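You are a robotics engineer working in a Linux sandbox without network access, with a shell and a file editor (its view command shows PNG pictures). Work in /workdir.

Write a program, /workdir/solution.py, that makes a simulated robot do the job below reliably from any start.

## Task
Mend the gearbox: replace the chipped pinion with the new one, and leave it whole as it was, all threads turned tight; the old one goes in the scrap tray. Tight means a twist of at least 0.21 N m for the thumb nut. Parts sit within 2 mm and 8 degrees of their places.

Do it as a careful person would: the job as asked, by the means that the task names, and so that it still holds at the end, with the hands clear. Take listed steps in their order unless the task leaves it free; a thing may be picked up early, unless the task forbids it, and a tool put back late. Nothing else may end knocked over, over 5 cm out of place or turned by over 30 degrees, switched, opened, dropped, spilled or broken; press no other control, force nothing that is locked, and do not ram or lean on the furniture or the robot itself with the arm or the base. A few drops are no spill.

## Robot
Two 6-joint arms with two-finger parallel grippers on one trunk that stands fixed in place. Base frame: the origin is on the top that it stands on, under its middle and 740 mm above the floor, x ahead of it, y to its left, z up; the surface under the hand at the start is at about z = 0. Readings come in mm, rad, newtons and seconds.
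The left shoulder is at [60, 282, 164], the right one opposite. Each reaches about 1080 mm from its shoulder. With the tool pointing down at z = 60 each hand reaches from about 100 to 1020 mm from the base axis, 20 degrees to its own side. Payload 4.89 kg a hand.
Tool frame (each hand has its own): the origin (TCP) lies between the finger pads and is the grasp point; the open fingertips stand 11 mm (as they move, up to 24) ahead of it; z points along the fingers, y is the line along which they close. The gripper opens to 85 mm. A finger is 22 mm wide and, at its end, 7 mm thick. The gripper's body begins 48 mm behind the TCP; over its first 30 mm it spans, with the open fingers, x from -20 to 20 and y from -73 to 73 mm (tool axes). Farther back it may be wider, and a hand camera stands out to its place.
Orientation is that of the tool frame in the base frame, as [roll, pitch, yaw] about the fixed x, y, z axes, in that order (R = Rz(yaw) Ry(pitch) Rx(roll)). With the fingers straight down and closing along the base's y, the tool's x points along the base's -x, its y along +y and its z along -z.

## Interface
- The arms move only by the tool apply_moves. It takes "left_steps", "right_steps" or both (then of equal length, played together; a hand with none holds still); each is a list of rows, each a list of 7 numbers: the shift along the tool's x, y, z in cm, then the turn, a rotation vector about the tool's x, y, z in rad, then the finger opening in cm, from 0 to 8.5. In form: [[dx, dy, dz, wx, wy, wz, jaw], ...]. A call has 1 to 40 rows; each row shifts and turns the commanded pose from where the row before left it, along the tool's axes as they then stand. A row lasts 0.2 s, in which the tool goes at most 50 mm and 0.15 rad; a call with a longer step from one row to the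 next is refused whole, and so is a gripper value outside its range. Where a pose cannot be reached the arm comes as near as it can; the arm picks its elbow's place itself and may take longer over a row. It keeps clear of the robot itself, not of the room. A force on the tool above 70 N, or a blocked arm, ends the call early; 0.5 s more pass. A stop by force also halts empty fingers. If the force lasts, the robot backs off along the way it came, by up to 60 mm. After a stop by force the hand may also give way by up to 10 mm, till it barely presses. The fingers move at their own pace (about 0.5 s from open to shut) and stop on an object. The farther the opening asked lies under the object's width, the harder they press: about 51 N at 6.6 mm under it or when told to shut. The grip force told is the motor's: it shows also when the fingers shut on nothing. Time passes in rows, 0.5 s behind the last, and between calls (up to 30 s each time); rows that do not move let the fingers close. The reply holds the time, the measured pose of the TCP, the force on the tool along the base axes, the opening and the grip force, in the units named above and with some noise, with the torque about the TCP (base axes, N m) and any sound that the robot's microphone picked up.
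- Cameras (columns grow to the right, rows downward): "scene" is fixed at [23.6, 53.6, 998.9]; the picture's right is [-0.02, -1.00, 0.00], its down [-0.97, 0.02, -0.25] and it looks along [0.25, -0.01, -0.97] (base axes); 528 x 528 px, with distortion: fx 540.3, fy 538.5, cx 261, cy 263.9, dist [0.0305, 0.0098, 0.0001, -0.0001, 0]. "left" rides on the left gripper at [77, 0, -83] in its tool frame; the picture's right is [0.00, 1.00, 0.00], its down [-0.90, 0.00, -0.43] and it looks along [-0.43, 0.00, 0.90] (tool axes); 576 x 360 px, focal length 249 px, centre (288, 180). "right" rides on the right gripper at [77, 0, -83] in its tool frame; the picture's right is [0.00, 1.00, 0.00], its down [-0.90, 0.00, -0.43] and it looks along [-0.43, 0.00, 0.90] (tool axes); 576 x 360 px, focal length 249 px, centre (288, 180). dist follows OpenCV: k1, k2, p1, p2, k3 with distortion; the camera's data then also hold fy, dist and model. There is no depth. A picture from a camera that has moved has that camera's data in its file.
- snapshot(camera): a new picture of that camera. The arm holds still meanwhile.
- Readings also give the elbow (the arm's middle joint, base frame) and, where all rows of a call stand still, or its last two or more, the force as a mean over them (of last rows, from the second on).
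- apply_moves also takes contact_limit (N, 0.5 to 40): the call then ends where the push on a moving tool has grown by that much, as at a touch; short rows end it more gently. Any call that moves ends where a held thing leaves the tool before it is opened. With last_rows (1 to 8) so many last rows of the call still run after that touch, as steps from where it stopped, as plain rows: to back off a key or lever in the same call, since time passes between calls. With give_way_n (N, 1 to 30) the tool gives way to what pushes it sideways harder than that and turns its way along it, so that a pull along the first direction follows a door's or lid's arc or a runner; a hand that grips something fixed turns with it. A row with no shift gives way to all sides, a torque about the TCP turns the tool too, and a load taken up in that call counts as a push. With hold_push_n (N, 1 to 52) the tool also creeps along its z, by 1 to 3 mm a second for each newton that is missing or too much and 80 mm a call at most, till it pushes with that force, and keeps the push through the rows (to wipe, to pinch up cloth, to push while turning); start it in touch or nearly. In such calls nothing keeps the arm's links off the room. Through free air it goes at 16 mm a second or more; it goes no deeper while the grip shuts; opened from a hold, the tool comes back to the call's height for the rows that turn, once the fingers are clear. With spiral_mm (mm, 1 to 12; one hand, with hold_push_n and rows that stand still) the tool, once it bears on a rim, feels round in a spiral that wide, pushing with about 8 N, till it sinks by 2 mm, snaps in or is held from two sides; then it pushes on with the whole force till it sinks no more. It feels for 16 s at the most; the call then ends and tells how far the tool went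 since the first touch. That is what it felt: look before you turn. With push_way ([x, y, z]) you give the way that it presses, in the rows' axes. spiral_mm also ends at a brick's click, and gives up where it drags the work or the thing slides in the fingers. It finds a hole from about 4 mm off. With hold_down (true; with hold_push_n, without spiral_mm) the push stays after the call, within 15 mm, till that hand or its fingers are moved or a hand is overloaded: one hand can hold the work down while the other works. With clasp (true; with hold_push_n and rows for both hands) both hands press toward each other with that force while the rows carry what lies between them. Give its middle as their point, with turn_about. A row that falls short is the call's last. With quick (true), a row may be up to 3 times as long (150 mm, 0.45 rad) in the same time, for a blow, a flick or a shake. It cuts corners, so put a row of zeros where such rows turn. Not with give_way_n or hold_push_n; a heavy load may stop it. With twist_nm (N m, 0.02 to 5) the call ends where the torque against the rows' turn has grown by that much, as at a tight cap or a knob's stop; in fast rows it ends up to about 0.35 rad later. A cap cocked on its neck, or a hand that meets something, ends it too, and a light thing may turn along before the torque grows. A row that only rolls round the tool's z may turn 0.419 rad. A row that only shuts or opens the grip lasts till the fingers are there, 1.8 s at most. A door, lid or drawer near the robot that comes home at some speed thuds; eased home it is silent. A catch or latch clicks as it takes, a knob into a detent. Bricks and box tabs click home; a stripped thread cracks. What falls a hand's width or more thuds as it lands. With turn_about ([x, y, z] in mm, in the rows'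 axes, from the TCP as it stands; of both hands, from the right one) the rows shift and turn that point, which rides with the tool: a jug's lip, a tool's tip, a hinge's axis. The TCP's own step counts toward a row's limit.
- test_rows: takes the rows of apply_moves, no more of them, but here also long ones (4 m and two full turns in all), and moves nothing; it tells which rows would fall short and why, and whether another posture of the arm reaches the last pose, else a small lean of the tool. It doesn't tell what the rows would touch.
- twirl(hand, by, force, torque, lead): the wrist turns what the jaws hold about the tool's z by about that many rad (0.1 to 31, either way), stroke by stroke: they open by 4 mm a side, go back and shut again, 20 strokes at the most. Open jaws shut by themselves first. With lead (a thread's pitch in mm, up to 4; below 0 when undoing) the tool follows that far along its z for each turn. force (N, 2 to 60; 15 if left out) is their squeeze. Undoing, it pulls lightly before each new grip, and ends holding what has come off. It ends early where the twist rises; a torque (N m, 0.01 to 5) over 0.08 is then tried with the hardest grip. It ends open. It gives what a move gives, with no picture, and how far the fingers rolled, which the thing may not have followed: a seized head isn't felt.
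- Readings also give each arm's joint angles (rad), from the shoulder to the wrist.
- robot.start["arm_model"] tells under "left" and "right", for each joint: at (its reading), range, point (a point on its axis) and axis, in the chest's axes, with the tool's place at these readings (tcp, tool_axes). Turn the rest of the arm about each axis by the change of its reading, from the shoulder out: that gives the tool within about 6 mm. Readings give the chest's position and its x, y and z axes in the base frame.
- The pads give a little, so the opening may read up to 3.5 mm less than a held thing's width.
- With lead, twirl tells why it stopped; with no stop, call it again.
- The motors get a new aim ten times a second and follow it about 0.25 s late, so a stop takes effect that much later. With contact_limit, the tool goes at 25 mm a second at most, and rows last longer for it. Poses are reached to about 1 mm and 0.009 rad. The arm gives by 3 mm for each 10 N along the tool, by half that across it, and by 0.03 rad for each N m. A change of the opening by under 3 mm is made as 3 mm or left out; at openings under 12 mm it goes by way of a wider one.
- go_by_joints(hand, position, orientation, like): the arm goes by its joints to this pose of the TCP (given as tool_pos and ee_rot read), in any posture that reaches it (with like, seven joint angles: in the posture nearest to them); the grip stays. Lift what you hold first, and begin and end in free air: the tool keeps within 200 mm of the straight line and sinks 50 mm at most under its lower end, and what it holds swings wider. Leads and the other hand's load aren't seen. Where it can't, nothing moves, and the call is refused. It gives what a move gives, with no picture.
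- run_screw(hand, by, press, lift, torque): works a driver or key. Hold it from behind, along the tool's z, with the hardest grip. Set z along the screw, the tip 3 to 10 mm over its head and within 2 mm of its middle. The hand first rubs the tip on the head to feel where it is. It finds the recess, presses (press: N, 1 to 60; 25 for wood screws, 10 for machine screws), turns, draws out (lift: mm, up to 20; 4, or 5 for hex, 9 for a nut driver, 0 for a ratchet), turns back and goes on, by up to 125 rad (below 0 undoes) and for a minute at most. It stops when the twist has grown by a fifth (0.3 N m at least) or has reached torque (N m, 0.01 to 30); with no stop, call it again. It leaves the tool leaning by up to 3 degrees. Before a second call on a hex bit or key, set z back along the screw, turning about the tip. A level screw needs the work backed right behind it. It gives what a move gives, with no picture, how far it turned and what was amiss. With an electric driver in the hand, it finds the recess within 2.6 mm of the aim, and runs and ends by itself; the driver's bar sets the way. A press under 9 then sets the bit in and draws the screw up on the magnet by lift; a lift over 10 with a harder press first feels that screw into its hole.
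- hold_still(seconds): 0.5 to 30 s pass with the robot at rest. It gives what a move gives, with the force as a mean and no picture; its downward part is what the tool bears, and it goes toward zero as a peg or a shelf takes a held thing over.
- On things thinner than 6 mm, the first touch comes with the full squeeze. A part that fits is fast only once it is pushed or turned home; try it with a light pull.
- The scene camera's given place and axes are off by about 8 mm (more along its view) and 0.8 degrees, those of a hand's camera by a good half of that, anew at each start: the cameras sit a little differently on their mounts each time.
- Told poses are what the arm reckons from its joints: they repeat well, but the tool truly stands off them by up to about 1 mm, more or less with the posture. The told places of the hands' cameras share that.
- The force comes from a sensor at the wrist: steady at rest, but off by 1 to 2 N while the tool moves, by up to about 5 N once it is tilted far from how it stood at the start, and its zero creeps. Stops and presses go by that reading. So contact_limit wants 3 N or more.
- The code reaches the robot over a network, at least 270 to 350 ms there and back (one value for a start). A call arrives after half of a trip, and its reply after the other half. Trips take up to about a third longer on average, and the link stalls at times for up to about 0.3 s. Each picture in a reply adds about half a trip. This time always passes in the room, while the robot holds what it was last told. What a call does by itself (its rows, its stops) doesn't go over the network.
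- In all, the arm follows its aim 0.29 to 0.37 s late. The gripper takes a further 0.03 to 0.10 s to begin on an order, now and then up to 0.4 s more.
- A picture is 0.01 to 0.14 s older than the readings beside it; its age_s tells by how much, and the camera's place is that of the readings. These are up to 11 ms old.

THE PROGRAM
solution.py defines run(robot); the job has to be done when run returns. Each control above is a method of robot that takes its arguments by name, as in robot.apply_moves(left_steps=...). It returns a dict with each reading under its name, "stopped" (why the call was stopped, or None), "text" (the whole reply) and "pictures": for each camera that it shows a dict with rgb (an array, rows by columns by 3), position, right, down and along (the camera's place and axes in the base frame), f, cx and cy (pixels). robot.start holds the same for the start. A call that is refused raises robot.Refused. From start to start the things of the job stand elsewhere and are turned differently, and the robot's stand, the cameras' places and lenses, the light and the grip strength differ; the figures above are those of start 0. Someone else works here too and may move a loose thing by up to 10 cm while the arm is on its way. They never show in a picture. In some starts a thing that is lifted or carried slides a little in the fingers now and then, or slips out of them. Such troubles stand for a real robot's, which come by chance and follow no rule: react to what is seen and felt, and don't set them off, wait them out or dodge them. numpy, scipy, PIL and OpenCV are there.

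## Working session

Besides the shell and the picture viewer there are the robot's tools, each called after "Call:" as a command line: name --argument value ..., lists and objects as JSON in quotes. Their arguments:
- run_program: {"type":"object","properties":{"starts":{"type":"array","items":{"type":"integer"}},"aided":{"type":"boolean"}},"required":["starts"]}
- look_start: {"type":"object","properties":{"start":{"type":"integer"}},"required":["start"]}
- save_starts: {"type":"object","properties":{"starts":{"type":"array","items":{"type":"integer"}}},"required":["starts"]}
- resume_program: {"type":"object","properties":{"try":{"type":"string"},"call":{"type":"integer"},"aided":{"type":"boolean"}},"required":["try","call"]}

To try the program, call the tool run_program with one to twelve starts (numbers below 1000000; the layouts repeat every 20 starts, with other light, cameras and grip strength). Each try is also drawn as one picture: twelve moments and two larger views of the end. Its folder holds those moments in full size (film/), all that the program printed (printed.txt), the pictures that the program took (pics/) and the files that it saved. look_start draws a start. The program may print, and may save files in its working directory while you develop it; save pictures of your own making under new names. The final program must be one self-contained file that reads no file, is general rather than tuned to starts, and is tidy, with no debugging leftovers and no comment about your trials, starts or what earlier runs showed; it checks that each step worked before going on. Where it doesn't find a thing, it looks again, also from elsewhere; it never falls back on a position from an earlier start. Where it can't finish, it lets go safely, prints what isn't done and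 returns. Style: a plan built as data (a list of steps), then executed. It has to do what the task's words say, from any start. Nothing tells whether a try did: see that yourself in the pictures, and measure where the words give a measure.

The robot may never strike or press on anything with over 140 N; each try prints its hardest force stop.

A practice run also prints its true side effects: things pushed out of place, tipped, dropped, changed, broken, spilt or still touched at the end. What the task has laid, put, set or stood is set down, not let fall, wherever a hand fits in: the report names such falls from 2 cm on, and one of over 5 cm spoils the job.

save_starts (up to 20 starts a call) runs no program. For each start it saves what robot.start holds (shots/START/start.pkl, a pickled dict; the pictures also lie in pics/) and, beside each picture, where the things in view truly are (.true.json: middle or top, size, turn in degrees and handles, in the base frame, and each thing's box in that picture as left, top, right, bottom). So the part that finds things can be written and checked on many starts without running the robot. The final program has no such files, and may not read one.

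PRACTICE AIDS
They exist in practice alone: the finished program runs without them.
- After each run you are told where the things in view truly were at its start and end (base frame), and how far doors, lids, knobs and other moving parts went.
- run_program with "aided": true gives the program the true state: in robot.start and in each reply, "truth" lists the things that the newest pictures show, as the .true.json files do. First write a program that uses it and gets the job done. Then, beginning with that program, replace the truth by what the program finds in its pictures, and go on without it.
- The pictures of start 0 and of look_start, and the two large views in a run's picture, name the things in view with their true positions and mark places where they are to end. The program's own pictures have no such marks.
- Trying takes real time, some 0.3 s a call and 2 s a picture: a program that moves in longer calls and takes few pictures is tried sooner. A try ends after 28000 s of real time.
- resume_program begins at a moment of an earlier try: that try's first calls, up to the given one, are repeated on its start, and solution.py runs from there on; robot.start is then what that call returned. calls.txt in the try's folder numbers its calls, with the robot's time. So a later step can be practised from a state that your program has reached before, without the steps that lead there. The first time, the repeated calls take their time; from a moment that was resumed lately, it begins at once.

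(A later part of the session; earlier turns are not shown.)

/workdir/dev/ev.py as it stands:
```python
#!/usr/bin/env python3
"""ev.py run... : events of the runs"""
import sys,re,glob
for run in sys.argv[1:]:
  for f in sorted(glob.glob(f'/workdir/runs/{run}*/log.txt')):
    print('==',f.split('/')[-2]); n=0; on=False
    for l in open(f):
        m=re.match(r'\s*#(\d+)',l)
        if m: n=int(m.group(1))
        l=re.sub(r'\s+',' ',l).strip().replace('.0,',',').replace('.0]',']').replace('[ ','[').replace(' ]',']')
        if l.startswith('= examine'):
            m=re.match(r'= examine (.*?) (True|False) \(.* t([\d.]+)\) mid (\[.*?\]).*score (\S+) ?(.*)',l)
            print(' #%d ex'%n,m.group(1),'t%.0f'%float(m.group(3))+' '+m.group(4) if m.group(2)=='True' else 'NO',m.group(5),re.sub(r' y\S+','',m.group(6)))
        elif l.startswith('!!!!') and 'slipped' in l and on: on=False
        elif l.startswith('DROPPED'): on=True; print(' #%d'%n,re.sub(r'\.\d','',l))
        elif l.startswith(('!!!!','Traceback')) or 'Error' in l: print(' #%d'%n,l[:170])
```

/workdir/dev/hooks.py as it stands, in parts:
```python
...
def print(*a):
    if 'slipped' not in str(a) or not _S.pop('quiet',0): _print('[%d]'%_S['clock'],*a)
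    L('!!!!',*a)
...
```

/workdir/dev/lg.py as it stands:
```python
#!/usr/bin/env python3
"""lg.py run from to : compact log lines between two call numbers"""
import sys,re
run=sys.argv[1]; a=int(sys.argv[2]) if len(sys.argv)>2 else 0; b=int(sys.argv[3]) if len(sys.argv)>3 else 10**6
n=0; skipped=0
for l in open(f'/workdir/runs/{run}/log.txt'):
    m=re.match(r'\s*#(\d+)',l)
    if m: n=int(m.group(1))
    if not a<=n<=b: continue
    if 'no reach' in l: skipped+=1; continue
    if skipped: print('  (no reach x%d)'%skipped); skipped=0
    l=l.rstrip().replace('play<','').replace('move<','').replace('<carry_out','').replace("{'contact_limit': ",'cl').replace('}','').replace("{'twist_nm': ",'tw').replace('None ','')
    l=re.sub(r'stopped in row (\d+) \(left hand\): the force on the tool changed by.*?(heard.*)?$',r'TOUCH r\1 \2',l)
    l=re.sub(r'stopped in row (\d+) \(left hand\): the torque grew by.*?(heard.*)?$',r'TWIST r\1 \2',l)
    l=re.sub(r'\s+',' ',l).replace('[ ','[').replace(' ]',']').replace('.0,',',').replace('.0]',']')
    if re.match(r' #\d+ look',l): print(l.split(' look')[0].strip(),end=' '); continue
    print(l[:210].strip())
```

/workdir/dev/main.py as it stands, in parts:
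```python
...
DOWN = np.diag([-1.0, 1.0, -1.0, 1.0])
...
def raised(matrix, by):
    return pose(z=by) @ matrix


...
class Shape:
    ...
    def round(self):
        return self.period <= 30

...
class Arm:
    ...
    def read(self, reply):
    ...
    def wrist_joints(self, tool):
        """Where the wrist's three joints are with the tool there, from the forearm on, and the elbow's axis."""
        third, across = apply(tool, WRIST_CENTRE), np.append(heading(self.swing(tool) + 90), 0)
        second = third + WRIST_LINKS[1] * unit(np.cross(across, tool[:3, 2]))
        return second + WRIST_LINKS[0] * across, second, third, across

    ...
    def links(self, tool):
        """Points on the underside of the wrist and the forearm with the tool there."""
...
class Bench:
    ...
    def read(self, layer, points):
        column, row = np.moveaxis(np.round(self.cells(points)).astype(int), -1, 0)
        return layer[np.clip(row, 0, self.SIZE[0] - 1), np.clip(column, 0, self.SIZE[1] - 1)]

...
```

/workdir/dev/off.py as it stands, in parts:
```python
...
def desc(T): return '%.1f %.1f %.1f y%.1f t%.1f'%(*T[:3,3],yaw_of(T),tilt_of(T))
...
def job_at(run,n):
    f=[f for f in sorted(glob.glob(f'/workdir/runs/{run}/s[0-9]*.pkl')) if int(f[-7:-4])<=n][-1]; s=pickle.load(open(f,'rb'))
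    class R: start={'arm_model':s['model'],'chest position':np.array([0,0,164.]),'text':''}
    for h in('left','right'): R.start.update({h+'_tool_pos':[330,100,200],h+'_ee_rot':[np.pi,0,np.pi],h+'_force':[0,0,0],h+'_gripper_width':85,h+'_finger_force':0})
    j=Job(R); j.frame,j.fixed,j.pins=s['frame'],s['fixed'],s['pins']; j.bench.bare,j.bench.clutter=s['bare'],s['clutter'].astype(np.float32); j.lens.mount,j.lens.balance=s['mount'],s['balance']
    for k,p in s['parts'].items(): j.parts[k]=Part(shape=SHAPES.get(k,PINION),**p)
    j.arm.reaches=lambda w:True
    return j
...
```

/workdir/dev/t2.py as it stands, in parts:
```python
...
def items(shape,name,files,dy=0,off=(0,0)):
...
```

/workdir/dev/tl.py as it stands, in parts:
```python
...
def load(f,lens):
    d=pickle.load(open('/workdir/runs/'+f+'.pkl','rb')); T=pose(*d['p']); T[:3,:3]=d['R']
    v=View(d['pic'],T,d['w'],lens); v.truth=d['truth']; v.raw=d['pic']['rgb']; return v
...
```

Call:
run_program --starts '[21,22,23,27,28,29,30,31]' --aided true

```text
start 21: the program ran to its end; ended at 1204 s after 484 calls; force stops 0; side effects: none; picture: runs/022_start21/film.png
truly, at the start (base frame, mm): ring gear middle [200.0, 120.0, 25.0], turned -90.0 degrees; sun gear middle [200.0, 120.0, 49.0], turned -90.0 degrees; pinion middle [172.0, -82.0, 14.0], turned 166.0 degrees; pinion middle [238.0, 120.0, 30.0], turned 10.0 degrees; pinion middle [181.0, 152.0, 30.0], turned 130.0 degrees; pin spider middle [209.0, 120.0, 54.0], turned -90.0 degrees; bearing bridge middle [200.0, 120.0, 71.0], turned -90.0 degrees; thumb nut middle [200.0, 215.0, 87.0], turned -90.0 degrees; thumb nut middle [200.0, 25.0, 87.0], turned -90.0 degrees; drive knob middle [200.0, 120.0, 94.0], turned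 -90.0 degrees; chipped pinion middle [181.0, 88.0, 30.0], turned -110.0 degrees; scrap tray top [157.0, -209.0, 4.0], turned -125.0 degrees; gearbox leaflet middle [471.0, 142.0, 133.0], turned -92.0 degrees; shim carton middle [610.0, 450.0, 22.0], turned -96.0 degrees; circlip carton middle [610.0, -210.0, 30.0], turned -86.0 degrees; seal carton middle [610.0, 565.0, 26.0], turned -91.0 degrees
truly, at the end (base frame, mm): ring gear middle [200.0, 120.0, 25.0], turned -90.0 degrees; sun gear middle [200.0, 120.0, 49.0], turned -89.0 degrees; pinion middle [181.0, 87.0, 30.0], turned -150.0 degrees; pinion middle [238.0, 120.0, 30.0], turned 10.0 degrees; pinion middle [181.0, 152.0, 30.0], turned 130.0 degrees; pin spider middle [209.0, 120.0, 54.0], turned -90.0 degrees; bearing bridge middle [199.0, 119.0, 71.0], turned -90.0 degrees; thumb nut middle [200.0, 215.0, 87.0], turned 66.0 degrees; thumb nut middle [200.0, 25.0, 87.0], turned 152.0 degrees; drive knob middle [200.0, 120.0, 94.0], turned -90.0 degrees; chipped pinion middle [155.0, -211.0, 18.0], turned 95.0 degrees; scrap tray top [154.0, -214.0, 4.0], turned -125.0 degrees; gearbox leaflet middle [471.0, 142.0, 133.0], turned -92.0 degrees; scrap tray middle [154.0, -214.0, 15.0], turned -125.0 degrees
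[1203] The gearbox is mended.

start 22: the program ran to its end; ended at 1101 s after 481 calls; force stops 0; side effects: none; picture: runs/022_start22/film.png
truly, at the start (base frame, mm): ring gear middle [250.0, 70.0, 25.0], turned -90.0 degrees; sun gear middle [250.0, 70.0, 49.0], turned -90.0 degrees; pinion middle [378.0, 73.0, 14.0], turned -92.0 degrees; pinion middle [288.0, 70.0, 30.0], turned 10.0 degrees; pinion middle [231.0, 102.0, 30.0], turned 130.0 degrees; pin spider middle [259.0, 70.0, 54.0], turned -90.0 degrees; bearing bridge middle [250.0, 70.0, 71.0], turned -90.0 degrees; thumb nut middle [250.0, 165.0, 87.0], turned -90.0 degrees; thumb nut middle [250.0, -25.0, 87.0], turned -90.0 degrees; drive knob middle [250.0, 70.0, 94.0], turned -90.0 degrees; chipped pinion middle [231.0, 37.0, 30.0], turned -110.0 degrees; scrap tray top [164.0, -222.0, 4.0], turned -69.0 degrees; circlip carton middle [660.0, -260.0, 30.0], turned -86.0 degrees; gearbox leaflet middle [523.0, 53.0, 133.0], turned -88.0 degrees; grease carton middle [660.0, -375.0, 26.0], turned -91.0 degrees; shim carton middle [660.0, 400.0, 22.0], turned -96.0 degrees
truly, at the end (base frame, mm): ring gear middle [250.0, 70.0, 25.0], turned -90.0 degrees; sun gear middle [250.0, 70.0, 49.0], turned -91.0 degrees; pinion middle [231.0, 38.0, 30.0], turned -28.0 degrees; pinion middle [288.0, 70.0, 30.0], turned 10.0 degrees; pinion middle [231.0, 102.0, 30.0], turned 130.0 degrees; pin spider middle [260.0, 70.0, 54.0], turned -90.0 degrees; bearing bridge middle [250.0, 69.0, 71.0], turned -90.0 degrees; thumb nut middle [250.0, 165.0, 87.0], turned 148.0 degrees; thumb nut middle [250.0, -25.0, 87.0], turned -109.0 degrees; drive knob middle [250.0, 70.0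, 94.0], turned 91.0 degrees; chipped pinion middle [159.0, -226.0, 18.0], turned 176.0 degrees; scrap tray top [159.0, -224.0, 4.0], turned -66.0 degrees; gearbox leaflet middle [523.0, 53.0, 133.0], turned -88.0 degrees; scrap tray middle [159.0, -224.0, 15.0], turned -66.0 degrees
[1101] The gearbox is mended.

start 23: the program ran to its end; ended at 743 s after 312 calls; force stops 0; side effects: none; picture: runs/022_start23/film.png
truly, at the start (base frame, mm): ring gear middle [300.0, 120.0, 25.0], turned -90.0 degrees; sun gear middle [300.0, 120.0, 49.0], turned -90.0 degrees; pinion middle [206.0, -92.0, 14.0], turned 23.0 degrees; pinion middle [338.0, 120.0, 30.0], turned 10.0 degrees; pinion middle [281.0, 152.0, 30.0], turned 130.0 degrees; pin spider middle [309.0, 120.0, 54.0], turned -90.0 degrees; bearing bridge middle [300.0, 120.0, 71.0], turned -90.0 degrees; thumb nut middle [300.0, 215.0, 87.0], turned -90.0 degrees; thumb nut middle [300.0, 25.0, 87.0], turned -90.0 degrees; drive knob middle [300.0, 120.0, 94.0], turned -90.0 degrees; chipped pinion middle [281.0, 88.0, 30.0], turned -110.0 degrees; gearbox leaflet middle [552.0, 25.0, 133.0], turned -93.0 degrees; circlip carton middle [710.0, -210.0, 30.0], turned -86.0 degrees; shim carton middle [710.0, 450.0, 22.0], turned -96.0 degrees; scrap tray middle [336.0, -195.0, 15.0], turned -39.0 degrees; grease carton middle [710.0, -325.0, 26.0], turned -91.0 degrees
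truly, at the end (base frame, mm): ring gear middle [300.0, 120.0, 25.0], turned -90.0 degrees; sun gear middle [300.0, 120.0, 49.0], turned -90.0 degrees; pinion middle [206.0, -92.0, 14.0], turned 23.0 degrees; pinion middle [337.0, 120.0, 30.0], turned 10.0 degrees; pinion middle [281.0, 153.0, 30.0], turned 130.0 degrees; pin spider middle [395.0, 526.0, 10.0], turned -90.0 degrees; bearing bridge middle [505.0, 405.0, 5.0], turned -90.0 degrees; thumb nut middle [401.0, 420.0, 11.0], turned -149.0 degrees; thumb nut middle [295.0, -59.0, 11.0], turned -150.0 degrees; drive knob middle [386.0, 329.0, 14.0], turned -90.0 degrees; chipped pinion middle [281.0, 87.0, 30.0], turned -110.0 degrees; scrap tray top [336.0, -195.0, 4.0], turned -39.0 degrees; bearing carton middle [710.0, 680.0, 30.0], turned -86.0 degrees; seal carton middle [710.0, 565.0, 26.0], turned -91.0 degrees; shim carton middle [710.0, 450.0, 22.0], turned -96.0 degrees; gland carton middle [710.0, 1005.0, 26.0], turned -91.0 degrees
[285] Could not put the chipped pinion in the scrap tray: the chipped pinion has slipped out of the fingers.
[414] Could not put the chipped pinion in the scrap tray: the chipped pinion is not to be seen.
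[559] Could not put the chipped pinion in the scrap tray: the chipped pinion is not to be seen.
[740] Could not put the chipped pinion in the scrap tray: the chipped pinion is not to be seen.
[743] Not done: put the chipped pinion in the scrap tray; put the new pinion in; put the spider back; put the bridge back; screw the left nut on; turn the left nut tight; screw the right nut on; turn the right nut tight; put the knob back; press the knob home; take the hand away.

start 27: the program ran to its end; ended at 909 s after 353 calls; force stops 0; side effects: none; picture: runs/022_start27/film.png
truly, at the start (base frame, mm): ring gear middle [300.0, 120.0, 25.0], turned -90.0 degrees; sun gear middle [300.0, 120.0, 49.0], turned -90.0 degrees; pinion middle [137.0, -100.0, 14.0], turned -140.0 degrees; pinion middle [338.0, 120.0, 30.0], turned 10.0 degrees; pinion middle [281.0, 152.0, 30.0], turned 130.0 degrees; pin spider middle [309.0, 120.0, 54.0], turned -90.0 degrees; bearing bridge middle [300.0, 120.0, 71.0], turned -90.0 degrees; thumb nut middle [300.0, 215.0, 87.0], turned -90.0 degrees; thumb nut middle [300.0, 25.0, 87.0], turned -90.0 degrees; drive knob middle [300.0, 120.0, 94.0], turned -90.0 degrees; chipped pinion middle [281.0, 88.0, 30.0], turned -110.0 degrees; shim carton middle [710.0, 450.0, 22.0], turned -96.0 degrees; seal carton middle [710.0, 565.0, 26.0], turned -91.0 degrees; circlip carton middle [710.0, -210.0, 30.0], turned -86.0 degrees; gearbox leaflet middle [606.0, 159.0, 133.0], turned -103.0 degrees; scrap tray middle [356.0, -158.0, 15.0], turned -67.0 degrees
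truly, at the end (base frame, mm): ring gear middle [300.0, 120.0, 25.0], turned -90.0 degrees; sun gear middle [300.0, 120.0, 49.0], turned -90.0 degrees; pinion middle [281.0, 88.0, 30.0], turned -90.0 degrees; pinion middle [338.0, 120.0, 30.0], turned 10.0 degrees; pinion middle [281.0, 152.0, 30.0], turned 130.0 degrees; pin spider middle [310.0, 120.0, 54.0], turned -90.0 degrees; bearing bridge middle [300.0, 119.0, 71.0], turned -90.0 degrees; thumb nut middle [300.0, 215.0, 87.0], turned 96.0 degrees; thumb nut middle [300.0, 25.0, 87.0], turned 122.0 degrees; drive knob middle [300.0, 120.0, 94.0], turned -89.0 degrees; chipped pinion middle [355.0, -157.0, 18.0], turned -171.0 degrees; scrap tray top [356.0, -158.0, 4.0], turned -67.0 degrees; gearbox leaflet middle [606.0, 159.0, 133.0], turned -103.0 degrees; scrap tray middle [356.0, -158.0, 15.0], turned -67.0 degrees
[174] Could not undo the left nut: the fingers have not got the left nut.
[908] The gearbox is mended.

start 28: the program ran to its end; ended at 784 s after 308 calls; force stops 0; side effects: none; picture: runs/022_start28/film.png
truly, at the start (base frame, mm): ring gear middle [250.0, 70.0, 25.0], turned -90.0 degrees; sun gear middle [250.0, 70.0, 49.0], turned -90.0 degrees; pinion middle [145.0, -109.0, 14.0], turned 61.0 degrees; pinion middle [288.0, 70.0, 30.0], turned 10.0 degrees; pinion middle [231.0, 102.0, 30.0], turned 130.0 degrees; pin spider middle [259.0, 70.0, 54.0], turned -90.0 degrees; bearing bridge middle [250.0, 70.0, 71.0], turned -90.0 degrees; thumb nut middle [250.0, 165.0, 87.0], turned -90.0 degrees; thumb nut middle [250.0, -25.0, 87.0], turned -90.0 degrees; drive knob middle [250.0, 70.0, 94.0], turned -90.0 degrees; chipped pinion middle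 [231.0, 37.0, 30.0], turned -110.0 degrees; scrap tray top [260.0, -220.0, 4.0], turned -175.0 degrees; circlip carton middle [660.0, -260.0, 30.0], turned -86.0 degrees; gearbox leaflet middle [484.0, 33.0, 133.0], turned -83.0 degrees; grease carton middle [660.0, -375.0, 26.0], turned -91.0 degrees; shim carton middle [660.0, 400.0, 22.0], turned -96.0 degrees
truly, at the end (base frame, mm): ring gear middle [250.0, 70.0, 25.0], turned -90.0 degrees; sun gear middle [250.0, 70.0, 49.0], turned -90.0 degrees; pinion middle [231.0, 37.0, 30.0], turned 150.0 degrees; pinion middle [288.0, 70.0, 30.0], turned 10.0 degrees; pinion middle [231.0, 103.0, 30.0], turned 130.0 degrees; pin spider middle [260.0, 70.0, 54.0], turned -90.0 degrees; bearing bridge middle [251.0, 70.0, 71.0], turned -90.0 degrees; thumb nut middle [250.0, 165.0, 87.0], turned 141.0 degrees; thumb nut middle [250.0, -25.0, 87.0], turned 116.0 degrees; drive knob middle [250.0, 70.0, 94.0], turned -91.0 degrees; chipped pinion middle [260.0, -227.0, 18.0], turned -169.0 degrees; scrap tray top [260.0, -227.0, 4.0], turned -174.0 degrees; gearbox leaflet middle [484.0, 33.0, 133.0], turned -83.0 degrees; scrap tray middle [260.0, -227.0, 15.0], turned -174.0 degrees
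[783] The gearbox is mended.

start 29: the program ran to its end; ended at 953 s after 390 calls; force stops 0; side effects: none; picture: runs/022_start29/film.png
truly, at the start (base frame, mm): ring gear middle [300.0, 120.0, 25.0], turned -90.0 degrees; sun gear middle [300.0, 120.0, 49.0], turned -90.0 degrees; pinion middle [353.0, -112.0, 14.0], turned 63.0 degrees; pinion middle [338.0, 120.0, 30.0], turned 10.0 degrees; pinion middle [281.0, 152.0, 30.0], turned 130.0 degrees; pin spider middle [309.0, 120.0, 54.0], turned -90.0 degrees; bearing bridge middle [300.0, 120.0, 71.0], turned -90.0 degrees; thumb nut middle [300.0, 215.0, 87.0], turned -90.0 degrees; thumb nut middle [300.0, 25.0, 87.0], turned -90.0 degrees; drive knob middle [300.0, 120.0, 94.0], turned -90.0 degrees; chipped pinion middle [281.0, 88.0, 30.0], turned -110.0 degrees; scrap tray top [212.0, -196.0, 4.0], turned -85.0 degrees; gearbox leaflet middle [531.0, 25.0, 133.0], turned -94.0 degrees; shim carton middle [710.0, 450.0, 22.0], turned -96.0 degrees; scrap tray middle [212.0, -196.0, 15.0], turned -85.0 degrees
truly, at the end (base frame, mm): ring gear middle [300.0, 120.0, 25.0], turned -90.0 degrees; sun gear middle [300.0, 120.0, 49.0], turned -87.0 degrees; pinion middle [282.0, 88.0, 30.0], turned 149.0 degrees; pinion middle [338.0, 120.0, 30.0], turned 9.0 degrees; pinion middle [281.0, 152.0, 30.0], turned 130.0 degrees; pin spider middle [309.0, 120.0, 54.0], turned -90.0 degrees; bearing bridge middle [301.0, 121.0, 71.0], turned -90.0 degrees; thumb nut middle [300.0, 215.0, 87.0], turned 88.0 degrees; thumb nut middle [300.0, 25.0, 87.0], turned -43.0 degrees; drive knob middle [300.0, 120.0, 94.0], turned -90.0 degrees; chipped pinion middle [212.0, -195.0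, 18.0], turned -165.0 degrees; scrap tray top [212.0, -196.0, 4.0], turned -85.0 degrees; gearbox leaflet middle [531.0, 25.0, 133.0], turned -94.0 degrees; scrap tray middle [212.0, -196.0, 15.0], turned -85.0 degrees
[501] Could not put the bridge back: the bridge has slipped out of the fingers.
[953] The gearbox is mended.

start 30: the program ran to its end; ended at 1144 s after 499 calls; force stops 0; side effects: none; picture: runs/022_start30/film.png
truly, at the start (base frame, mm): ring gear middle [300.0, 120.0, 25.0], turned -90.0 degrees; pinion middle [224.0, -102.0, 14.0], turned 95.0 degrees; pinion middle [281.0, 152.0, 30.0], turned 130.0 degrees; pin spider middle [309.0, 120.0, 54.0], turned -90.0 degrees; bearing bridge middle [300.0, 120.0, 71.0], turned -90.0 degrees; thumb nut middle [300.0, 215.0, 87.0], turned -90.0 degrees; thumb nut middle [300.0, 25.0, 87.0], turned -90.0 degrees; drive knob middle [300.0, 120.0, 94.0], turned -90.0 degrees; chipped pinion middle [281.0, 87.0, 30.0], turned -110.0 degrees; scrap tray top [350.0, -189.0, 4.0], turned -60.0 degrees; gearbox leaflet middle [586.0, 129.0, 133.0], turned -79.0 degrees; circlip carton middle [710.0, -210.0, 30.0], turned -86.0 degrees; scrap tray middle [350.0, -189.0, 15.0], turned -60.0 degrees; grease carton middle [710.0, -325.0, 26.0], turned -91.0 degrees; shim carton middle [710.0, 450.0, 22.0], turned -96.0 degrees
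truly, at the end (base frame, mm): ring gear middle [300.0, 119.0, 25.0], turned -90.0 degrees; sun gear middle [300.0, 120.0, 49.0], turned -85.0 degrees; pinion middle [281.0, 87.0, 30.0], turned 168.0 degrees; pinion middle [338.0, 120.0, 30.0], turned 8.0 degrees; pinion middle [281.0, 152.0, 30.0], turned 129.0 degrees; pin spider middle [296.0, 128.0, 54.0], turned 30.0 degrees; bearing bridge middle [300.0, 120.0, 71.0], turned -90.0 degrees; thumb nut middle [300.0, 215.0, 87.0], turned 118.0 degrees; thumb nut middle [300.0, 25.0, 87.0], turned 125.0 degrees; drive knob middle [323.0, 87.0, 32.0], turned -85.0 degrees; chipped pinion middle [351.0, -189.0, 18.0], turned -175.0 degrees; scrap tray top [350.0, -189.0, 4.0], turned -60.0 degrees; gearbox leaflet middle [586.0, 129.0, 133.0], turned -79.0 degrees; scrap tray middle [350.0, -189.0, 15.0], turned -60.0 degrees
[455] Could not lift the spider off: the spider has slipped out of the fingers.
[584] Could not put the new pinion in: the new pinion has slipped out of the fingers.
[941] Could not put the knob back: the hand does not get at the knob.
[1113] Could not put the knob back: the knob is not to be seen.
[1135] Could not put the knob back: the hand does not get at the knob.
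[1143] Not done: put the knob back; press the knob home; take the hand away.

start 31: the program ran to its end; ended at 1263 s after 585 calls; force stops 0; side effects: none; picture: runs/022_start31/film.png
truly, at the start (base frame, mm): ring gear middle [250.0, 70.0, 25.0], turned -90.0 degrees; pinion middle [184.0, -138.0, 14.0], turned 93.0 degrees; pinion middle [288.0, 70.0, 30.0], turned 10.0 degrees; pinion middle [231.0, 102.0, 30.0], turned 130.0 degrees; pin spider middle [259.0, 70.0, 54.0], turned -90.0 degrees; bearing bridge middle [250.0, 70.0, 71.0], turned -90.0 degrees; thumb nut middle [250.0, 165.0, 87.0], turned -90.0 degrees; thumb nut middle [250.0, -25.0, 87.0], turned -90.0 degrees; drive knob middle [250.0, 70.0, 94.0], turned -90.0 degrees; chipped pinion middle [231.0, 37.0, 30.0], turned -110.0 degrees; scrap tray top [348.0, -213.0, 4.0], turned -62.0 degrees; gearbox leaflet middle [586.0, 56.0, 133.0], turned -99.0 degrees; shim carton middle [660.0, 400.0, 22.0], turned -96.0 degrees; circlip carton middle [660.0, -260.0, 30.0], turned -86.0 degrees; grease carton middle [660.0, -375.0, 26.0], turned -91.0 degrees; seal carton middle [660.0, 515.0, 26.0], turned -91.0 degrees
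truly, at the end (base frame, mm): ring gear middle [250.0, 70.0, 25.0], turned -90.0 degrees; sun gear middle [250.0, 70.0, 49.0], turned -89.0 degrees; pinion middle [232.0, 37.0, 30.0], turned 169.0 degrees; pinion middle [287.0, 70.0, 30.0], turned 10.0 degrees; pinion middle [231.0, 102.0, 30.0], turned 130.0 degrees; pin spider middle [260.0, 70.0, 54.0], turned -90.0 degrees; bearing bridge middle [251.0, 70.0, 71.0], turned -90.0 degrees; thumb nut middle [250.0, 165.0, 86.0], turned 151.0 degrees; thumb nut middle [250.0, -25.0, 87.0], turned -173.0 degrees; drive knob middle [250.0, 70.0, 94.0], turned 112.0 degrees; chipped pinion middle [348.0, -212.0, 18.0], turned -173.0 degrees; scrap tray top [348.0, -214.0, 4.0], turned -62.0 degrees; gearbox leaflet middle [586.0, 56.0, 133.0], turned -99.0 degrees; scrap tray middle [348.0, -214.0, 15.0], turned -62.0 degrees
[51] Could not pull the knob off: the knob has slipped out of the fingers.
[494] Could not undo the right nut: stopped in row 9 (left hand): the arm was blocked (forearm on something outside); the commanded pose is now the measured one.
[618] Could not lift the bridge off: something is in the way under the bridge.
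[655] Could not lift the bridge off: the fingers have not got the bridge.
[1263] The gearbox is mended.
```

```bash
cd /workdir/dev; ./ev.py 022 | cut -c1-170
```

```text
== 022_start21
 #43 DROPPED left nut (244 253 118 y126 t0)
 #54 ex left nut NO None TRUE [200, 25, 87] t0
 #66 ex left nut NO None TRUE [200, 25, 87] t0
 #75 ex left nut NO None TRUE [200, 25, 87] t0
 #87 ex left nut t179 [376.4 635.7 10.9] 0.9 TRUE [377, 636, 11] t180
 #111 ex left nut t89 [363.8 616.8 15.1] 0.94 TRUE [364, 617, 15] t90
 #129 ex left nut t0 [369.9 615. 10.5] 0.95 TRUE [370, 615, 11] t0
 #197 DROPPED chipped pinion (177 57 143 y54 t2)
 #211 ex chipped pinion NO 0.36 TRUE [167, 41, 41] t33
 #223 ex chipped pinion NO 0.39 TRUE [167, 41, 41] t33
 #232 ex chipped pinion NO 0.31 TRUE [167, 41, 41] t33
 #262 ex chipped pinion NO None TRUE [167, 41, 41] t33
 #274 ex chipped pinion NO None TRUE [167, 41, 41] t33
 #285 ex chipped pinion t32 [166.1 40.7 40.7] 0.78 TRUE [167, 41, 41] t33
 #303 ex chipped pinion t0 [235.1 -45.2 14.] 0.71 TRUE [236, -45, 14] t0
 #392 DROPPED right nut (227 -20 136 y99 t22)
 #403 ex right nut NO None TRUE [235, -151, 13] t46
 #415 ex right nut t48 [234.2 -151.4 13.6] 0.99 TRUE [235, -151, 13] t46
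 #434 ex right nut t0 [325.8 -179.3 10.5] 0.98 TRUE [327, -179, 11] t0
 #484 !!!! The gearbox is mended.
== 022_start22
 #25 DROPPED knob (254 -12 152 y-0 t42)
 #36 ex knob NO None TRUE [423, -4, 25] t121
 #48 ex knob t121 [422.1 -3.8 24.8] 0.82 TRUE [423, -4, 25] t121
 #73 ex knob t90 [313.1 -134.7 20.9] 0.84 TRUE [315, -135, 21] t90
 #91 ex knob t0 [295. -149.7 14.] 0.99 TRUE [297, -150, 14] t0
 #119 DROPPED left nut (313 259 90 y121 t18)
 #130 ex left nut t178 [262.6 330.2 10.7] 0.93 TRUE [264, 330, 11] t180
 #155 ex left nut t89 [397.4 390.4 15.4] 0.89 TRUE [399, 391, 15] t90
 #173 ex left nut t0 [397.5 405.4 10.5] 0.96 TRUE [399, 406, 11] t0
 #201 DROPPED right nut (240 -69 127 y99 t5)
 #212 ex right nut NO None TRUE [232, -227, 11] t180
 #224 ex right nut t179 [230.5 -226.6 10.3] 0.92 TRUE [232, -227, 11] t180
 #224 !!!! drag right nut
 #238 ex right nut t179 [251.1 -215.6 10.2] 0.98 TRUE [253, -216, 11] t180
 #271 ex right nut t90 [217.6 -107.1 15.] 0.95 TRUE [219, -107, 15] t90
 #289 ex right nut t0 [219.6 -107.1 10.5] 0.99 TRUE [221, -107, 11] t0
 #392 DROPPED left nut (247 165 138 y121 t8)
 #404 ex left nut t0 [248.9 165.1 92.9] 0.99 TRUE [250, 165, 93] t0
 #481 !!!! The gearbox is mended.
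== 022_start23
 #99 !!!! Could not put the chipped pinion in the scrap tray: the chipped pinion has slipped out of the fingers.
 #113 ex chipped pinion NO 0.54 TRUE [281, 87, 30] t0
 #128 ex chipped pinion NO 0.38 TRUE [281, 87, 30] t0
 #140 ex chipped pinion NO 0.55 TRUE [281, 87, 30] t0
 #159 !!!! Could not put the chipped pinion in the scrap tray: the chipped pinion is not to be seen.
 #173 ex chipped pinion NO 0.43 TRUE [281, 87, 30] t0
 #188 ex chipped pinion NO 0.38 TRUE [281, 87, 30] t0
 #202 ex chipped pinion NO 0.31 TRUE [281, 87, 30] t0
 #226 ex chipped pinion NO 0.54 TRUE [281, 87, 30] t0
 #230 !!!! Could not put the chipped pinion in the scrap tray: the chipped pinion is not to be seen.
 #244 ex chipped pinion NO 0.47 TRUE [281, 87, 30] t0
 #259 ex chipped pinion NO 0.35 TRUE [281, 87, 30] t0
 #273 ex chipped pinion NO 0.29 TRUE [281, 87, 30] t0
 #287 ex chipped pinion NO 0.43 TRUE [281, 87, 30] t0
 #310 ex chipped pinion NO None TRUE [281, 87, 30] t0
 #310 !!!! Could not put the chipped pinion in the scrap tray: the chipped pinion is not to be seen.
 #312 !!!! Not done: put the chipped pinion in the scrap tray; put the new pinion in; put the spider back; put the bridge back; screw the left nut on; turn the left nut t
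== 022_start27
 #43 DROPPED left nut (362 343 68 y134 t35)
 #54 ex left nut t178 [382.4 398.3 9.7] 0.85 TRUE [382, 397, 11] t180
 #58 !!!! Could not undo the left nut: the fingers have not got the left nut.
 #69 ex left nut t178 [307.5 455.6 10.7] 0.93 TRUE [308, 455, 11] t180
 #97 ex left nut t91 [385.6 480.4 14.3] 0.95 TRUE [386, 479, 15] t90
 #115 ex left nut t0 [386. 494.9 10.5] 0.96 TRUE [386, 494, 11] t0
 #230 DROPPED left nut (325 280 124 y127 t34)
 #241 ex left nut NO 0.45 TRUE [403, 277, 15] t90
 #253 ex left nut t90 [403.1 278.2 15.6] 0.97 TRUE [403, 277, 15] t90
 #271 ex left nut t0 [444.2 405.7 10.5] 0.95 TRUE [444, 405, 11] t0
 #353 !!!! The gearbox is mended.
== 022_start28
 #43 DROPPED left nut (314 225 132 y121 t22)
 #54 ex left nut t0 [292.7 227.4 10.5] 0.96 TRUE [292, 227, 11] t0
 #82 DROPPED right nut (239 -96 109 y99 t4)
 #93 ex right nut t0 [244.2 -100.4 10.5] 0.97 TRUE [244, -100, 11] t0
 #114 DROPPED bridge (343 314 193 y-34 t0)
 #125 ex bridge t0 [343.2 314.6 5.] 0.95 TRUE [343, 315, 5] t0
 #181 DROPPED new pinion (159 -87 95 y11 t22)
 #192 ex new pinion t0 [162.9 -94.3 14.] 0.81 TRUE [162, -94, 14] t0
 #308 !!!! The gearbox is mended.
== 022_start29
 #43 DROPPED left nut (382 290 76 y134 t7)
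 #54 ex left nut t178 [425.9 339.6 10.8] 0.8 TRUE [425, 339, 11] t180
 #80 ex left nut t90 [473.6 373.6 15.6] 0.91 TRUE [473, 373, 15] t90
 #98 ex left nut t0 [474.7 376.5 10.5] 0.94 TRUE [475, 375, 11] t0
 #201 !!!! Could not put the bridge back: the bridge has slipped out of the fingers.
 #212 ex bridge t0 [370.3 416.7 5.] 0.91 TRUE [371, 416, 5] t0
 #264 DROPPED right nut (284 -54 98 y108 t25)
 #275 ex right nut t179 [275.2 -26.4 10.1] 0.88 
 #319 ex right nut t91 [277.3 -76.9 15.2] 0.93 TRUE [276, -78, 15] t90
 #337 ex right nut t0 [340.6 -89.4 10.5] 0.99 TRUE [340, -90, 11] t0
 #390 !!!! The gearbox is mended.
== 022_start30
 #25 DROPPED knob (331 74 140 y0 t39)
 #36 ex knob t178 [419.6 78.1 14.1] 0.95 TRUE [419, 78, 14] t180
 #63 ex knob t178 [430.8 -73.8 14.6] 0.97 TRUE [430, -74, 14] t180
 #130 ex knob t90 [442.7 0.3 21.2] 0.88 TRUE [442, 0, 21] t90
 #148 ex knob t0 [459.9 -44.1 14.] 0.98 TRUE [459, -44, 14] t0
 #220 !!!! Could not lift the spider off: the spider has slipped out of the fingers.
 #231 ex spider t10 [362.8 462.5 15.8] 0.99 TRUE [372, 462, 14] t10
 #249 ex spider t0 [370.1 539.8 10.] 0.98 TRUE [379, 540, 10] t0
 #284 !!!! Could not put the new pinion in: the new pinion has slipped out of the fingers.
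 #295 ex new pinion t0 [226.6 -92.3 14.] 0.82 TRUE [226, -92, 14] t0
 #408 DROPPED knob (329 76 131 y-6 t13)
 #419 ex knob t1 [323.4 87.3 31.5] 0.74 TRUE [323, 87, 32] t0
 #419 !!!! drag knob
 #419 !!!! Could not put the knob back: the hand does not get at the knob.
 #430 ex knob NO 0.56 TRUE [323, 87, 32] t0
 #455 ex knob NO 0.41 TRUE [323, 87, 32] t0
 #468 ex knob NO 0.55 TRUE [323, 87, 32] t0
 #481 ex knob NO 0.36 TRUE [323, 87, 32] t0
 #486 !!!! Could not put the knob back: the knob is not to be seen.
 #497 ex knob t1 [323.2 87. 31.8] 0.61 TRUE [323, 87, 32] t0
 #497 !!!! drag knob
 #497 !!!! Could not put the knob back: the hand does not get at the knob.
 #499 !!!! Not done: put the knob back; press the knob home; take the hand away.
== 022_start31
 #23 !!!! Could not pull the knob off: the knob has slipped out of the fingers.
 #34 ex knob NO None TRUE [248, 225, 16] t47
 #46 ex knob t47 [248.6 225.1 16.5] 0.97 TRUE [248, 225, 16] t47
 #64 ex knob t0 [353.6 269. 14.] 0.97 TRUE [353, 269, 14] t0
 #92 DROPPED left nut (414 195 78 y121 t10)
 #103 ex left nut t178 [482.3 130.9 11.3] 0.88 
 #127 ex left nut t89 [415.4 165.4 14.8] 0.94 TRUE [415, 165, 15] t90
 #145 ex left nut t0 [414.8 165. 10.5] 0.97 TRUE [415, 165, 11] t0
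 #173 DROPPED right nut (264 -119 84 y99 t49)
 #184 ex right nut t179 [229.4 -91.6 11.1] 0.95 TRUE [229, -92, 11] t180
 #225 !!!! Could not undo the right nut: stopped in row 9 (left hand): the arm was blocked (forearm on something outside); the commanded pose is now the measured one.
 #274 ex right nut t89 [423. -60.8 15.8] 0.96 TRUE [423, -61, 15] t90
 #292 ex right nut t0 [415.3 14.2 10.5] 0.98 TRUE [415, 14, 11] t0
 #313 !!!! Could not lift the bridge off: something is in the way under the bridge.
 #330 ex bridge t0 [388.9 362.7 5.] 0.96 TRUE [389, 363, 5] t0
 #334 !!!! Could not lift the bridge off: the fingers have not got the bridge.
 #345 ex bridge t0 [389.1 362.8 5.] 0.93 TRUE [389, 363, 5] t0
 #463 DROPPED right nut (297 -12 139 y93 t45)
 #474 ex right nut t34 [309.9 65.3 45.] 0.88 TRUE [310, 65, 45] t34
 #492 ex right nut t0 [415.3 120. 10.5] 0.98 TRUE [415, 120, 11] t0
 #537 ex knob NO None TRUE [424, 401, 16] t47
 #549 ex knob t47 [424. 401.4 16.2] 0.94 TRUE [424, 401, 16] t47
 #567 ex knob t0 [430.5 406.2 14.] 0.95 TRUE [430, 406, 14] t0
 #585 !!!! The gearbox is mended.
```

```bash
cd /workdir/dev; cat t8.py; for s in 21 22 28; do echo == $s; python3 t8.py 022_start$s 'scrap tray' | cut -c1-200 | tail -8; done; ./lg.py 022_start31 184 232; echo; ./lg.py 022_start31 300 336;  python3 t8.py 022_start31 'drive knob' | cut -c1-200 | tail -8
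```

```text
import pickle,glob,sys
run,name=sys.argv[1:3]; last=None
for f in sorted(glob.glob(f'/workdir/runs/{run}/v*.pkl')):
    d=pickle.load(open(f,'rb')); t=[(x.get('centre'),x['yaw'],x.get('tilt')) for x in d['truth'] or [] if x['name']==name]
    if t and t!=last: print(f[-7:-4],d['step'],t); last=t
== 21
279 put the chipped pinion in the scrap tray [(None, -125.0, None), ([157.0, -209.0, 15.0], -125.0, 0)]
332 put the spider back [(None, -125.0, None)]
337 put the spider back [(None, -125.0, None), ([157.0, -209.0, 15.0], -125.0, 0)]
343 put the bridge back [(None, -125.0, None)]
348 put the bridge back [(None, -125.0, None), ([157.0, -209.0, 15.0], -125.0, 0)]
354 screw the left nut on [(None, -125.0, None)]
359 screw the left nut on [(None, -125.0, None), ([157.0, -209.0, 15.0], -125.0, 0)]
397 screw the right nut on [(None, -125.0, None), ([154.0, -214.0, 15.0], -125.0, 0)]
== 22
329 find the chipped pinion [(None, -66.0, None), ([160.0, -224.0, 15.0], -66.0, 0)]
349 put the chipped pinion in the scrap tray [(None, -66.0, None), ([159.0, -224.0, 15.0], -66.0, 0)]
364 put the spider back [(None, -66.0, None)]
369 put the spider back [(None, -66.0, None), ([159.0, -224.0, 15.0], -66.0, 0)]
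375 put the bridge back [(None, -66.0, None)]
380 put the bridge back [(None, -66.0, None), ([159.0, -224.0, 15.0], -66.0, 0)]
386 screw the left nut on [(None, -66.0, None)]
397 screw the left nut on [(None, -66.0, None), ([159.0, -224.0, 15.0], -66.0, 0)]
== 28
206 put the spider back [(None, -174.0, None)]
211 put the spider back [(None, -174.0, None), ([260.0, -227.0, 15.0], -174.0, 0)]
217 put the bridge back [(None, -174.0, None)]
222 put the bridge back [(None, -174.0, None), ([260.0, -227.0, 15.0], -174.0, 0)]
228 screw the left nut on [(None, -174.0, None)]
234 screw the left nut on [(None, -174.0, None), ([260.0, -227.0, 15.0], -174.0, 0)]
293 put the knob back [(None, -174.0, None)]
298 put the knob back [(None, -174.0, None), ([260.0, -227.0, 15.0], -174.0, 0)]
#184 = examine right nut True (229.6 -91.7 21.6 y-73.4 t178.8) mid [229.4 -91.6 11.1] score 0.95 TRUE [229, -92, 11] y-91.0 t180
#186 t470 _move n9 (233.3 -109.0 59.3 y102.2 t31.1) F [0.1 -1.5 1.2] T0.01 w37.5 g0
#187 t472 _move n10 cl5 (232.0 -100.6 30.2 y101.8 t30.8) F [0.3 -2. 1.] T0.01 w37.5 g0
#188 t474 seize<g n1 (231.9 -100.6 30.2 y101.8 t30.8) F [0.2 -2. 1.6] T0.02 w29.2 g42
= seize right nut (229.6 -91.7 21.6 y-73.4 t178.8) mid [229.4 -91.6 11.1] grasp (3.5 0.3 -12.1 y105.0 t150.1) score TRUE [229, -92, 11] y-91.0 t180
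#223 t491 _move n18 (399.8 -40.4 61.4 y91.9 t59.9) F [-1.2 0. -3.2] T0.16 w29.2 g42
#224 = track_held right nut (399.7 -49.1 52.3 y-163.7 t90.2) mid [400.1 -59.6 52.3] grasp (3.5 0.3 -12.1 y105.0 t150.1) score 0.44 TRUE [400, -60, 52] y180.0 t89
#225 t494 set_down<park n15 cl3 (403.9 -39.0 35.5 y91.8 t60.3) F [-0.3 0.3 -3.] T0.07 w29.2 g42 the left forearm leant on something, up to 70 N | hardest press of base, trunk or arm so far: 68 N | stops so far
!!!! Could not undo the right nut: stopped in row 9 (left hand): the arm was blocked (forearm on something outside); the commanded pose is now the measured one.

#300 t591 _move n6 (414.4 15.2 63.4 y78.6 t0.1) F [-0.4 -0.3 -0.1] T-0.03 w29.9 g42 hardest press of base, trunk or arm so far: 74 N | stops so far: 3
#301 = track_held right nut (414.6 15.1 37.7 y-11.9 t1.2) mid [414.7 15.3 48.2] grasp (-0.1 -0.3 -25.7 y-90.5 t1.2) score 0.93 TRUE [414, 15, 48] y18.0 t0
#302 t595 set_down<park n15 cl3 (415.8 14.3 25.8 y78.3 t1.5) F [0.1 -0.7 0.6] T-0.01 w29.9 g42 hardest press of base, trunk or arm so far: 74 N | stops so far: 3 | TOUCH r14
#303 t598 release<set_down n5 (415.4 14.8 57.7 y78.3 t1.5) F [0.3 -0.4 0.] T-0.01 w42.3 g0 hardest press of base, trunk or arm so far: 74 N | stops so far: 3
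#304 = locate right nut True (415.9 15.1 0.0 y-12.5 t0.0) mid [415.9 15.1 10.5] score 0.99 TRUE [416, 15, 11] y17.0 t0
STEP lift the bridge off t598
#305 t605 _move n27 (250.2 70.3 107.3 y-89.8 t0.1) F [-0.1 -0.5 0.3] T0.02 w42.3 g0 hardest press of base, trunk or arm so far: 74 N | stops so far: 3
#306 t607 _move n6 cl5 (250.3 70.1 90.8 y-90.3 t0.1) F [0.2 -0.2 0.] T0.00 w42.3 g0 hardest press of base, trunk or arm so far: 74 N | stops so far: 3
#307 t608 seize<g n1 (250.2 70.1 90.7 y-90.2 t0.1) F [-0.2 -0. 0.1] T0.07 w29.9 g42 hardest press of base, trunk or arm so far: 74 N | stops so far: 3
= seize bridge (250.3 70.3 66.0 y-0.0 t0.0) mid [250.3 70.3 71.] grasp (-0.2 0.2 -24.7 y90.2 t0.1) score TRUE [249, 69, 71] y-90.0 t0
#308 = pick bridge (250.6 69.7 66.0 y0.1 t0.0) mid [250.6 69.7 71.] grasp (0.4 0.4 -24.7 y90.3 t0.1) score [0.85] TRUE [250, 70, 71] y-90.0 t0
#310 t611 _move n3 (250.3 70.3 127.3 y-90.3 t0.1) F [-0.4 -0.4 -2.6] T-0.03 w29.9 g42 hardest press of base, trunk or arm so far: 74 N | stops so far: 3
#311 t617 _move n23 (384.4 360.2 63.2 y-0.2 t0.5) F [0. -0.9 -1.8] T-0.01 w29.9 g41 hardest press of base, trunk or arm so far: 74 N | stops so far: 3
#312 = track_held bridge (384.8 360.4 38.8 y90.1 t0.5) mid [384.8 360.4 43.8] grasp (0.5 0.1 -24.4 y90.3 t0.0) score 0.95 TRUE [385, 360, 44] y0.0 t1
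#313 t619 set_down<park n15 cl3 (384.6 359.8 62.1 y-0.2 t0.3) F [-0.1 -0.5 -1.4] T0.01 w29.9 g42 hardest press of base, trunk or arm so far: 74 N | stops so far: 3 | TOUCH r4
!!!! Could not lift the bridge off: something is in the way under the bridge.
#315 t621 _move n5 (384.6 359.6 128.1 y-0.2 t0.3) F [0.4 -0.2 -2.5] T-0.03 w29.9 g42 hardest press of base, trunk or arm so far: 74 N | stops so far: 3
#316 t623 _move n5 (384.7 360.5 62.1 y-0.2 t0.2) F [-0.1 -0.5 -0.9] T0.00 w29.9 g42 hardest press of base, trunk or arm so far: 74 N | stops so far: 3
#317 = track_held bridge (385.3 360.5 37.7 y90.1 t0.2) mid [385.2 360.6 42.7] grasp (0.5 0.1 -24.4 y90.3 t0.0) score 0.95 TRUE [385, 361, 42] y0.0 t0
#318 t625 set_down<park n15 cl3 (385.0 360.0 61.7 y-0.2 t0.2) F [-0.4 -0.4 -0.1] T0.01 w29.9 g42 hardest press of base, trunk or arm so far: 74 N | stops so far: 3 | TOUCH r3
#319 t626 let_go n16 cl4 (384.8 360.0 61.8 y-0.2 t0.2) F [-0.3 -0.3 -1.6] T0.00 w29.9 g42 hardest press of base, trunk or arm so far: 74 N | stops so far: 3 | TOUCH r2
#320 t628 let_go n1 (384.9 360.1 61.9 y-0.2 t0.2) F [-0.3 -0.5 -0.5] T-0.01 w39.6 g0 hardest press of base, trunk or arm so far: 74 N | stops so far: 3
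#321 t630 let_go n5 (384.7 359.9 149.2 y-0.2 t0.2) F [0.4 -1. -1.] T-0.02 w39.6 g0 hardest press of base, trunk or arm so far: 74 N | stops so far: 3
#323 t634 look_from<look_at n16 (385.2 359.9 213.1 y-106.5 t0.1) F [0. -0.3 -0.3] T0.00 w85.1 g0 hardest press of base, trunk or arm so far: 74 N | stops so far: 3
#324 #326 t640 look_from<look_at n17 (385.0 360.0 212.6 y13.7 t0.1) F [0. -0.4 -0.4] T-0.01 w85.1 g0 hardest press of base, trunk or arm so far: 74 N | stops so far: 3
#327 #329 t645 look_from<look_at n17 (385.0 360.1 212.6 y133.3 t0.2) F [-0.2 -0.8 -1.1] T-0.03 w85.1 g0 hardest press of base, trunk or arm so far: 74 N | stops so far: 3
#330 = examine bridge True (388.9 362.7 0.0 y87.4 t0.0) mid [388.9 362.7 5.] score 0.96 TRUE [389, 363, 5] y-3.0 t0
#332 t654 _move n21 (389.3 362.9 60.0 y-2.5 t0.5) F [-1.1 -1.1 7.2] T-0.01 w43.7 g1 hardest press of base, trunk or arm so far: 74 N | stops so far: 3
#333 = locate bridge True (389.1 362.9 0.0 y87.4 t0.0) mid [389.1 362.9 5.] score 0.94 TRUE [389, 363, 5] y-3.0 t0
#334 t655 _move n10 cl5 (389.0 362.7 58.1 y-2.6 t0.4) F [0.3 -0.2 0.] T0.00 w43.2 g0 hardest press of base, trunk or arm so far: 74 N | stops so far: 3 | TOUCH r2
!!!! Could not lift the bridge off: the fingers have not got the bridge.
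#335 t657 let_go n1 (389.1 362.8 58.2 y-2.5 t0.2) F [0.3 -0.2 0.1] T0.01 w53.1 g0 hardest press of base, trunk or arm so far: 74 N | stops so far: 3
#336 t659 let_go n5 (389.1 362.5 150.3 y-2.5 t0.2) F [-0.1 -0.3 -0.4] T-0.02 w53.1 g0 hardest press of base, trunk or arm so far: 74 N | stops so far: 3
351 lift the bridge off [([424.0, 399.0, 16.0], 126.0, 50)]
354 lift the bridge off [([424.0, 401.0, 16.0], 127.0, 47)]
556 put the knob back [([430.0, 406.0, 52.0], 133.0, 0)]
561 put the knob back [([430.0, 406.0, 14.0], 135.0, 0)]
573 put the knob back [([431.0, 405.0, 14.0], 135.0, 0)]
575 put the knob back [([249.0, 70.0, 118.0], 113.0, 1)]
578 put the knob back [([250.0, 70.0, 95.0], 112.0, 0)]
584 press the knob home [([250.0, 70.0, 94.0], 112.0, 0)]
```

```bash
cd /workdir/dev; grep -n "#22[3-9] \|#23[0-9] .*_move\|#2[3-7][0-9] t" ../runs/022_start31/log.txt | cut -c1-330 | head -12; python3 t8.py 022_start31 'drive knob' | cut -c1-200 | head -20 | tail -12; python3 - <<'EOF'
exec(open('/workdir/dev/off.py').read())
j=job_at('022_start31',200)
d=pickle.load(open('/workdir/runs/022_start31/v224.pkl','rb')); T=d['tool']
for dz in (0,-26,-38):
    t=raised(T,dz); print(desc(t@DOWN),[x.round() for x in j.arm.wrist_joints(t)], j.arm.links(t)[:,2].min())
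print({k:desc(p.placed) for k,p in j.parts.items()})
EOF
```

```text
186:  #223 t491 play<move<_move n18  (399.8 -40.4 61.4 y91.9 t59.9) F [-1.2  0.  -3.2] T0.16 w29.2 g42 
187:  #224 look set_down
189:  #225 t494 play<set_down<park n15 {'contact_limit': 3} (403.9 -39.0 35.5 y91.8 t60.3) F [-0.3  0.3 -3. ] T0.07 w29.2 g42 the left forearm leant on something, up to 70 N | hardest press of base, trunk or arm so far: 68 N | stops so far: 1 | stopped in row 9 (left hand): the arm was blocked (forearm on something outside); the
191:  #260 t508 play<move<_move n4  (399.2 -41.2 60.7 y91.5 t60.0) F [-1.   0.4 -3.3] T0.10 w29.2 g42 the left forearm leant on something, up to 12 N | hardest press of base, trunk or arm so far: 68 N | stops so far: 1
194:  #262 t512 play<set_down<park n15 {'contact_limit': 3} (400.3 -38.3 29.4 y88.6 t66.1) F [-1.1  0.3 -3.4] T0.15 w29.2 g42 the left forearm leant on something, up to 75 N | hardest press of base, trunk or arm so far: 74 N | stops so far: 2 | stopped in row 12 (left hand): the arm was blocked (forearm on something outside); th
195:  #263 t513 move<let_go<carry_out n8 {'contact_limit': 4} (400.5 -38.3 29.7 y88.4 t66.1) F [-0.9  0.2 -3.3] T0.12 w29.2 g42 the left forearm leant on something, up to 72 N | hardest press of base, trunk or arm so far: 74 N | stops so far: 3 | stopped in row 3 (left hand): the arm was blocked (forearm on something outside); t
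196:  #264 t515 let_go<carry_out<carry_out n1  (400.3 -38.5 29.7 y88.4 t66.1) F [-1.   0.2 -3.1] T0.11 w39.1 g0 the left forearm leant on something, up to 12 N | hardest press of base, trunk or arm so far: 74 N | stops so far: 3
197:  #265 t517 move<let_go<carry_out n6  (399.8 -38.8 148.2 y88.3 t66.1) F [-1.1  0.5 -4.2] T0.14 w39.1 g0 hardest press of base, trunk or arm so far: 74 N | stops so far: 3
198:  #267 t526 move<look_from<look_at n36  (401.3 -59.4 144.5 y-161.5 t0.3) F [-0.4 -0.7 -0.4] T-0.02 w84.9 g0 hardest press of base, trunk or arm so far: 74 N | stops so far: 3
200:  #270 t531 move<look_from<look_at n18  (401.3 -59.3 145.9 y-41.4 t0.4) F [ 0.6 -0.8 -0.1] T-0.01 w84.9 g0 hardest press of base, trunk or arm so far: 74 N | stops so far: 3
202:  #273 t536 move<look_from<look_at n17  (400.9 -59.8 145.5 y78.6 t0.2) F [ 0.6 -0.2 -0.5] T-0.03 w84.9 g0 hardest press of base, trunk or arm so far: 74 N | stops so far: 3
205:  #276 t543 play<move<_move n9  (420.6 -80.4 57.0 y80.3 t29.0) F [ 0.6 -2.1  1.4] T0.09 w38.0 g0 hardest press of base, trunk or arm so far: 74 N | stops so far: 3
312 lift the bridge off [([402.0, 382.0, 16.0], 152.0, 47)]
317 lift the bridge off [([403.0, 384.0, 16.0], 153.0, 47)]
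324 lift the bridge off [([403.0, 395.0, 16.0], 151.0, 47)]
333 lift the bridge off [([408.0, 394.0, 16.0], 144.0, 42)]
339 lift the bridge off [([410.0, 395.0, 16.0], 130.0, 47)]
351 lift the bridge off [([424.0, 399.0, 16.0], 126.0, 50)]
354 lift the bridge off [([424.0, 401.0, 16.0], 127.0, 47)]
556 put the knob back [([430.0, 406.0, 52.0], 133.0, 0)]
561 put the knob back [([430.0, 406.0, 14.0], 135.0, 0)]
573 put the knob back [([431.0, 405.0, 14.0], 135.0, 0)]
575 put the knob back [([249.0, 70.0, 118.0], 113.0, 1)]
578 put the knob back [([250.0, 70.0, 95.0], 112.0, 0)]
399.8 -40.4 61.4 y91.9 t59.9 [array([352., 317., 132.]), array([312., 196., 132.]), array([394., 169., 183.]), array([0., 1., 0.])] 74.0882105864726
399.8 -40.4 35.4 y91.9 t59.9 [array([352., 317., 106.]), array([312., 196., 106.]), array([394., 169., 157.]), array([0., 1., 0.])] 48.088210586472584
399.8 -40.4 23.4 y91.9 t59.9 [array([352., 317.,  94.]), array([312., 196.,  94.]), array([394., 169., 145.]), array([0., 1., 0.])] 36.088210586472584
{'knob': '355.4 270.2 0.0 y4.1 t0.0', 'left nut': '414.9 164.9 0.0 y12.6 t0.0', 'right nut': '250.3 -24.7 76.0 y-0.0 t0.0', 'bridge': '250.3 70.3 66.0 y-0.0 t0.0', 'spider': '250.3 70.3 44.0 y-0.0 t0.0', 'tray': '348.5 -213.0 0.0 y117.8 t0.0', 'new pinion': '184.0 -138.1 0.0 y-7.0 t0.0'}
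```

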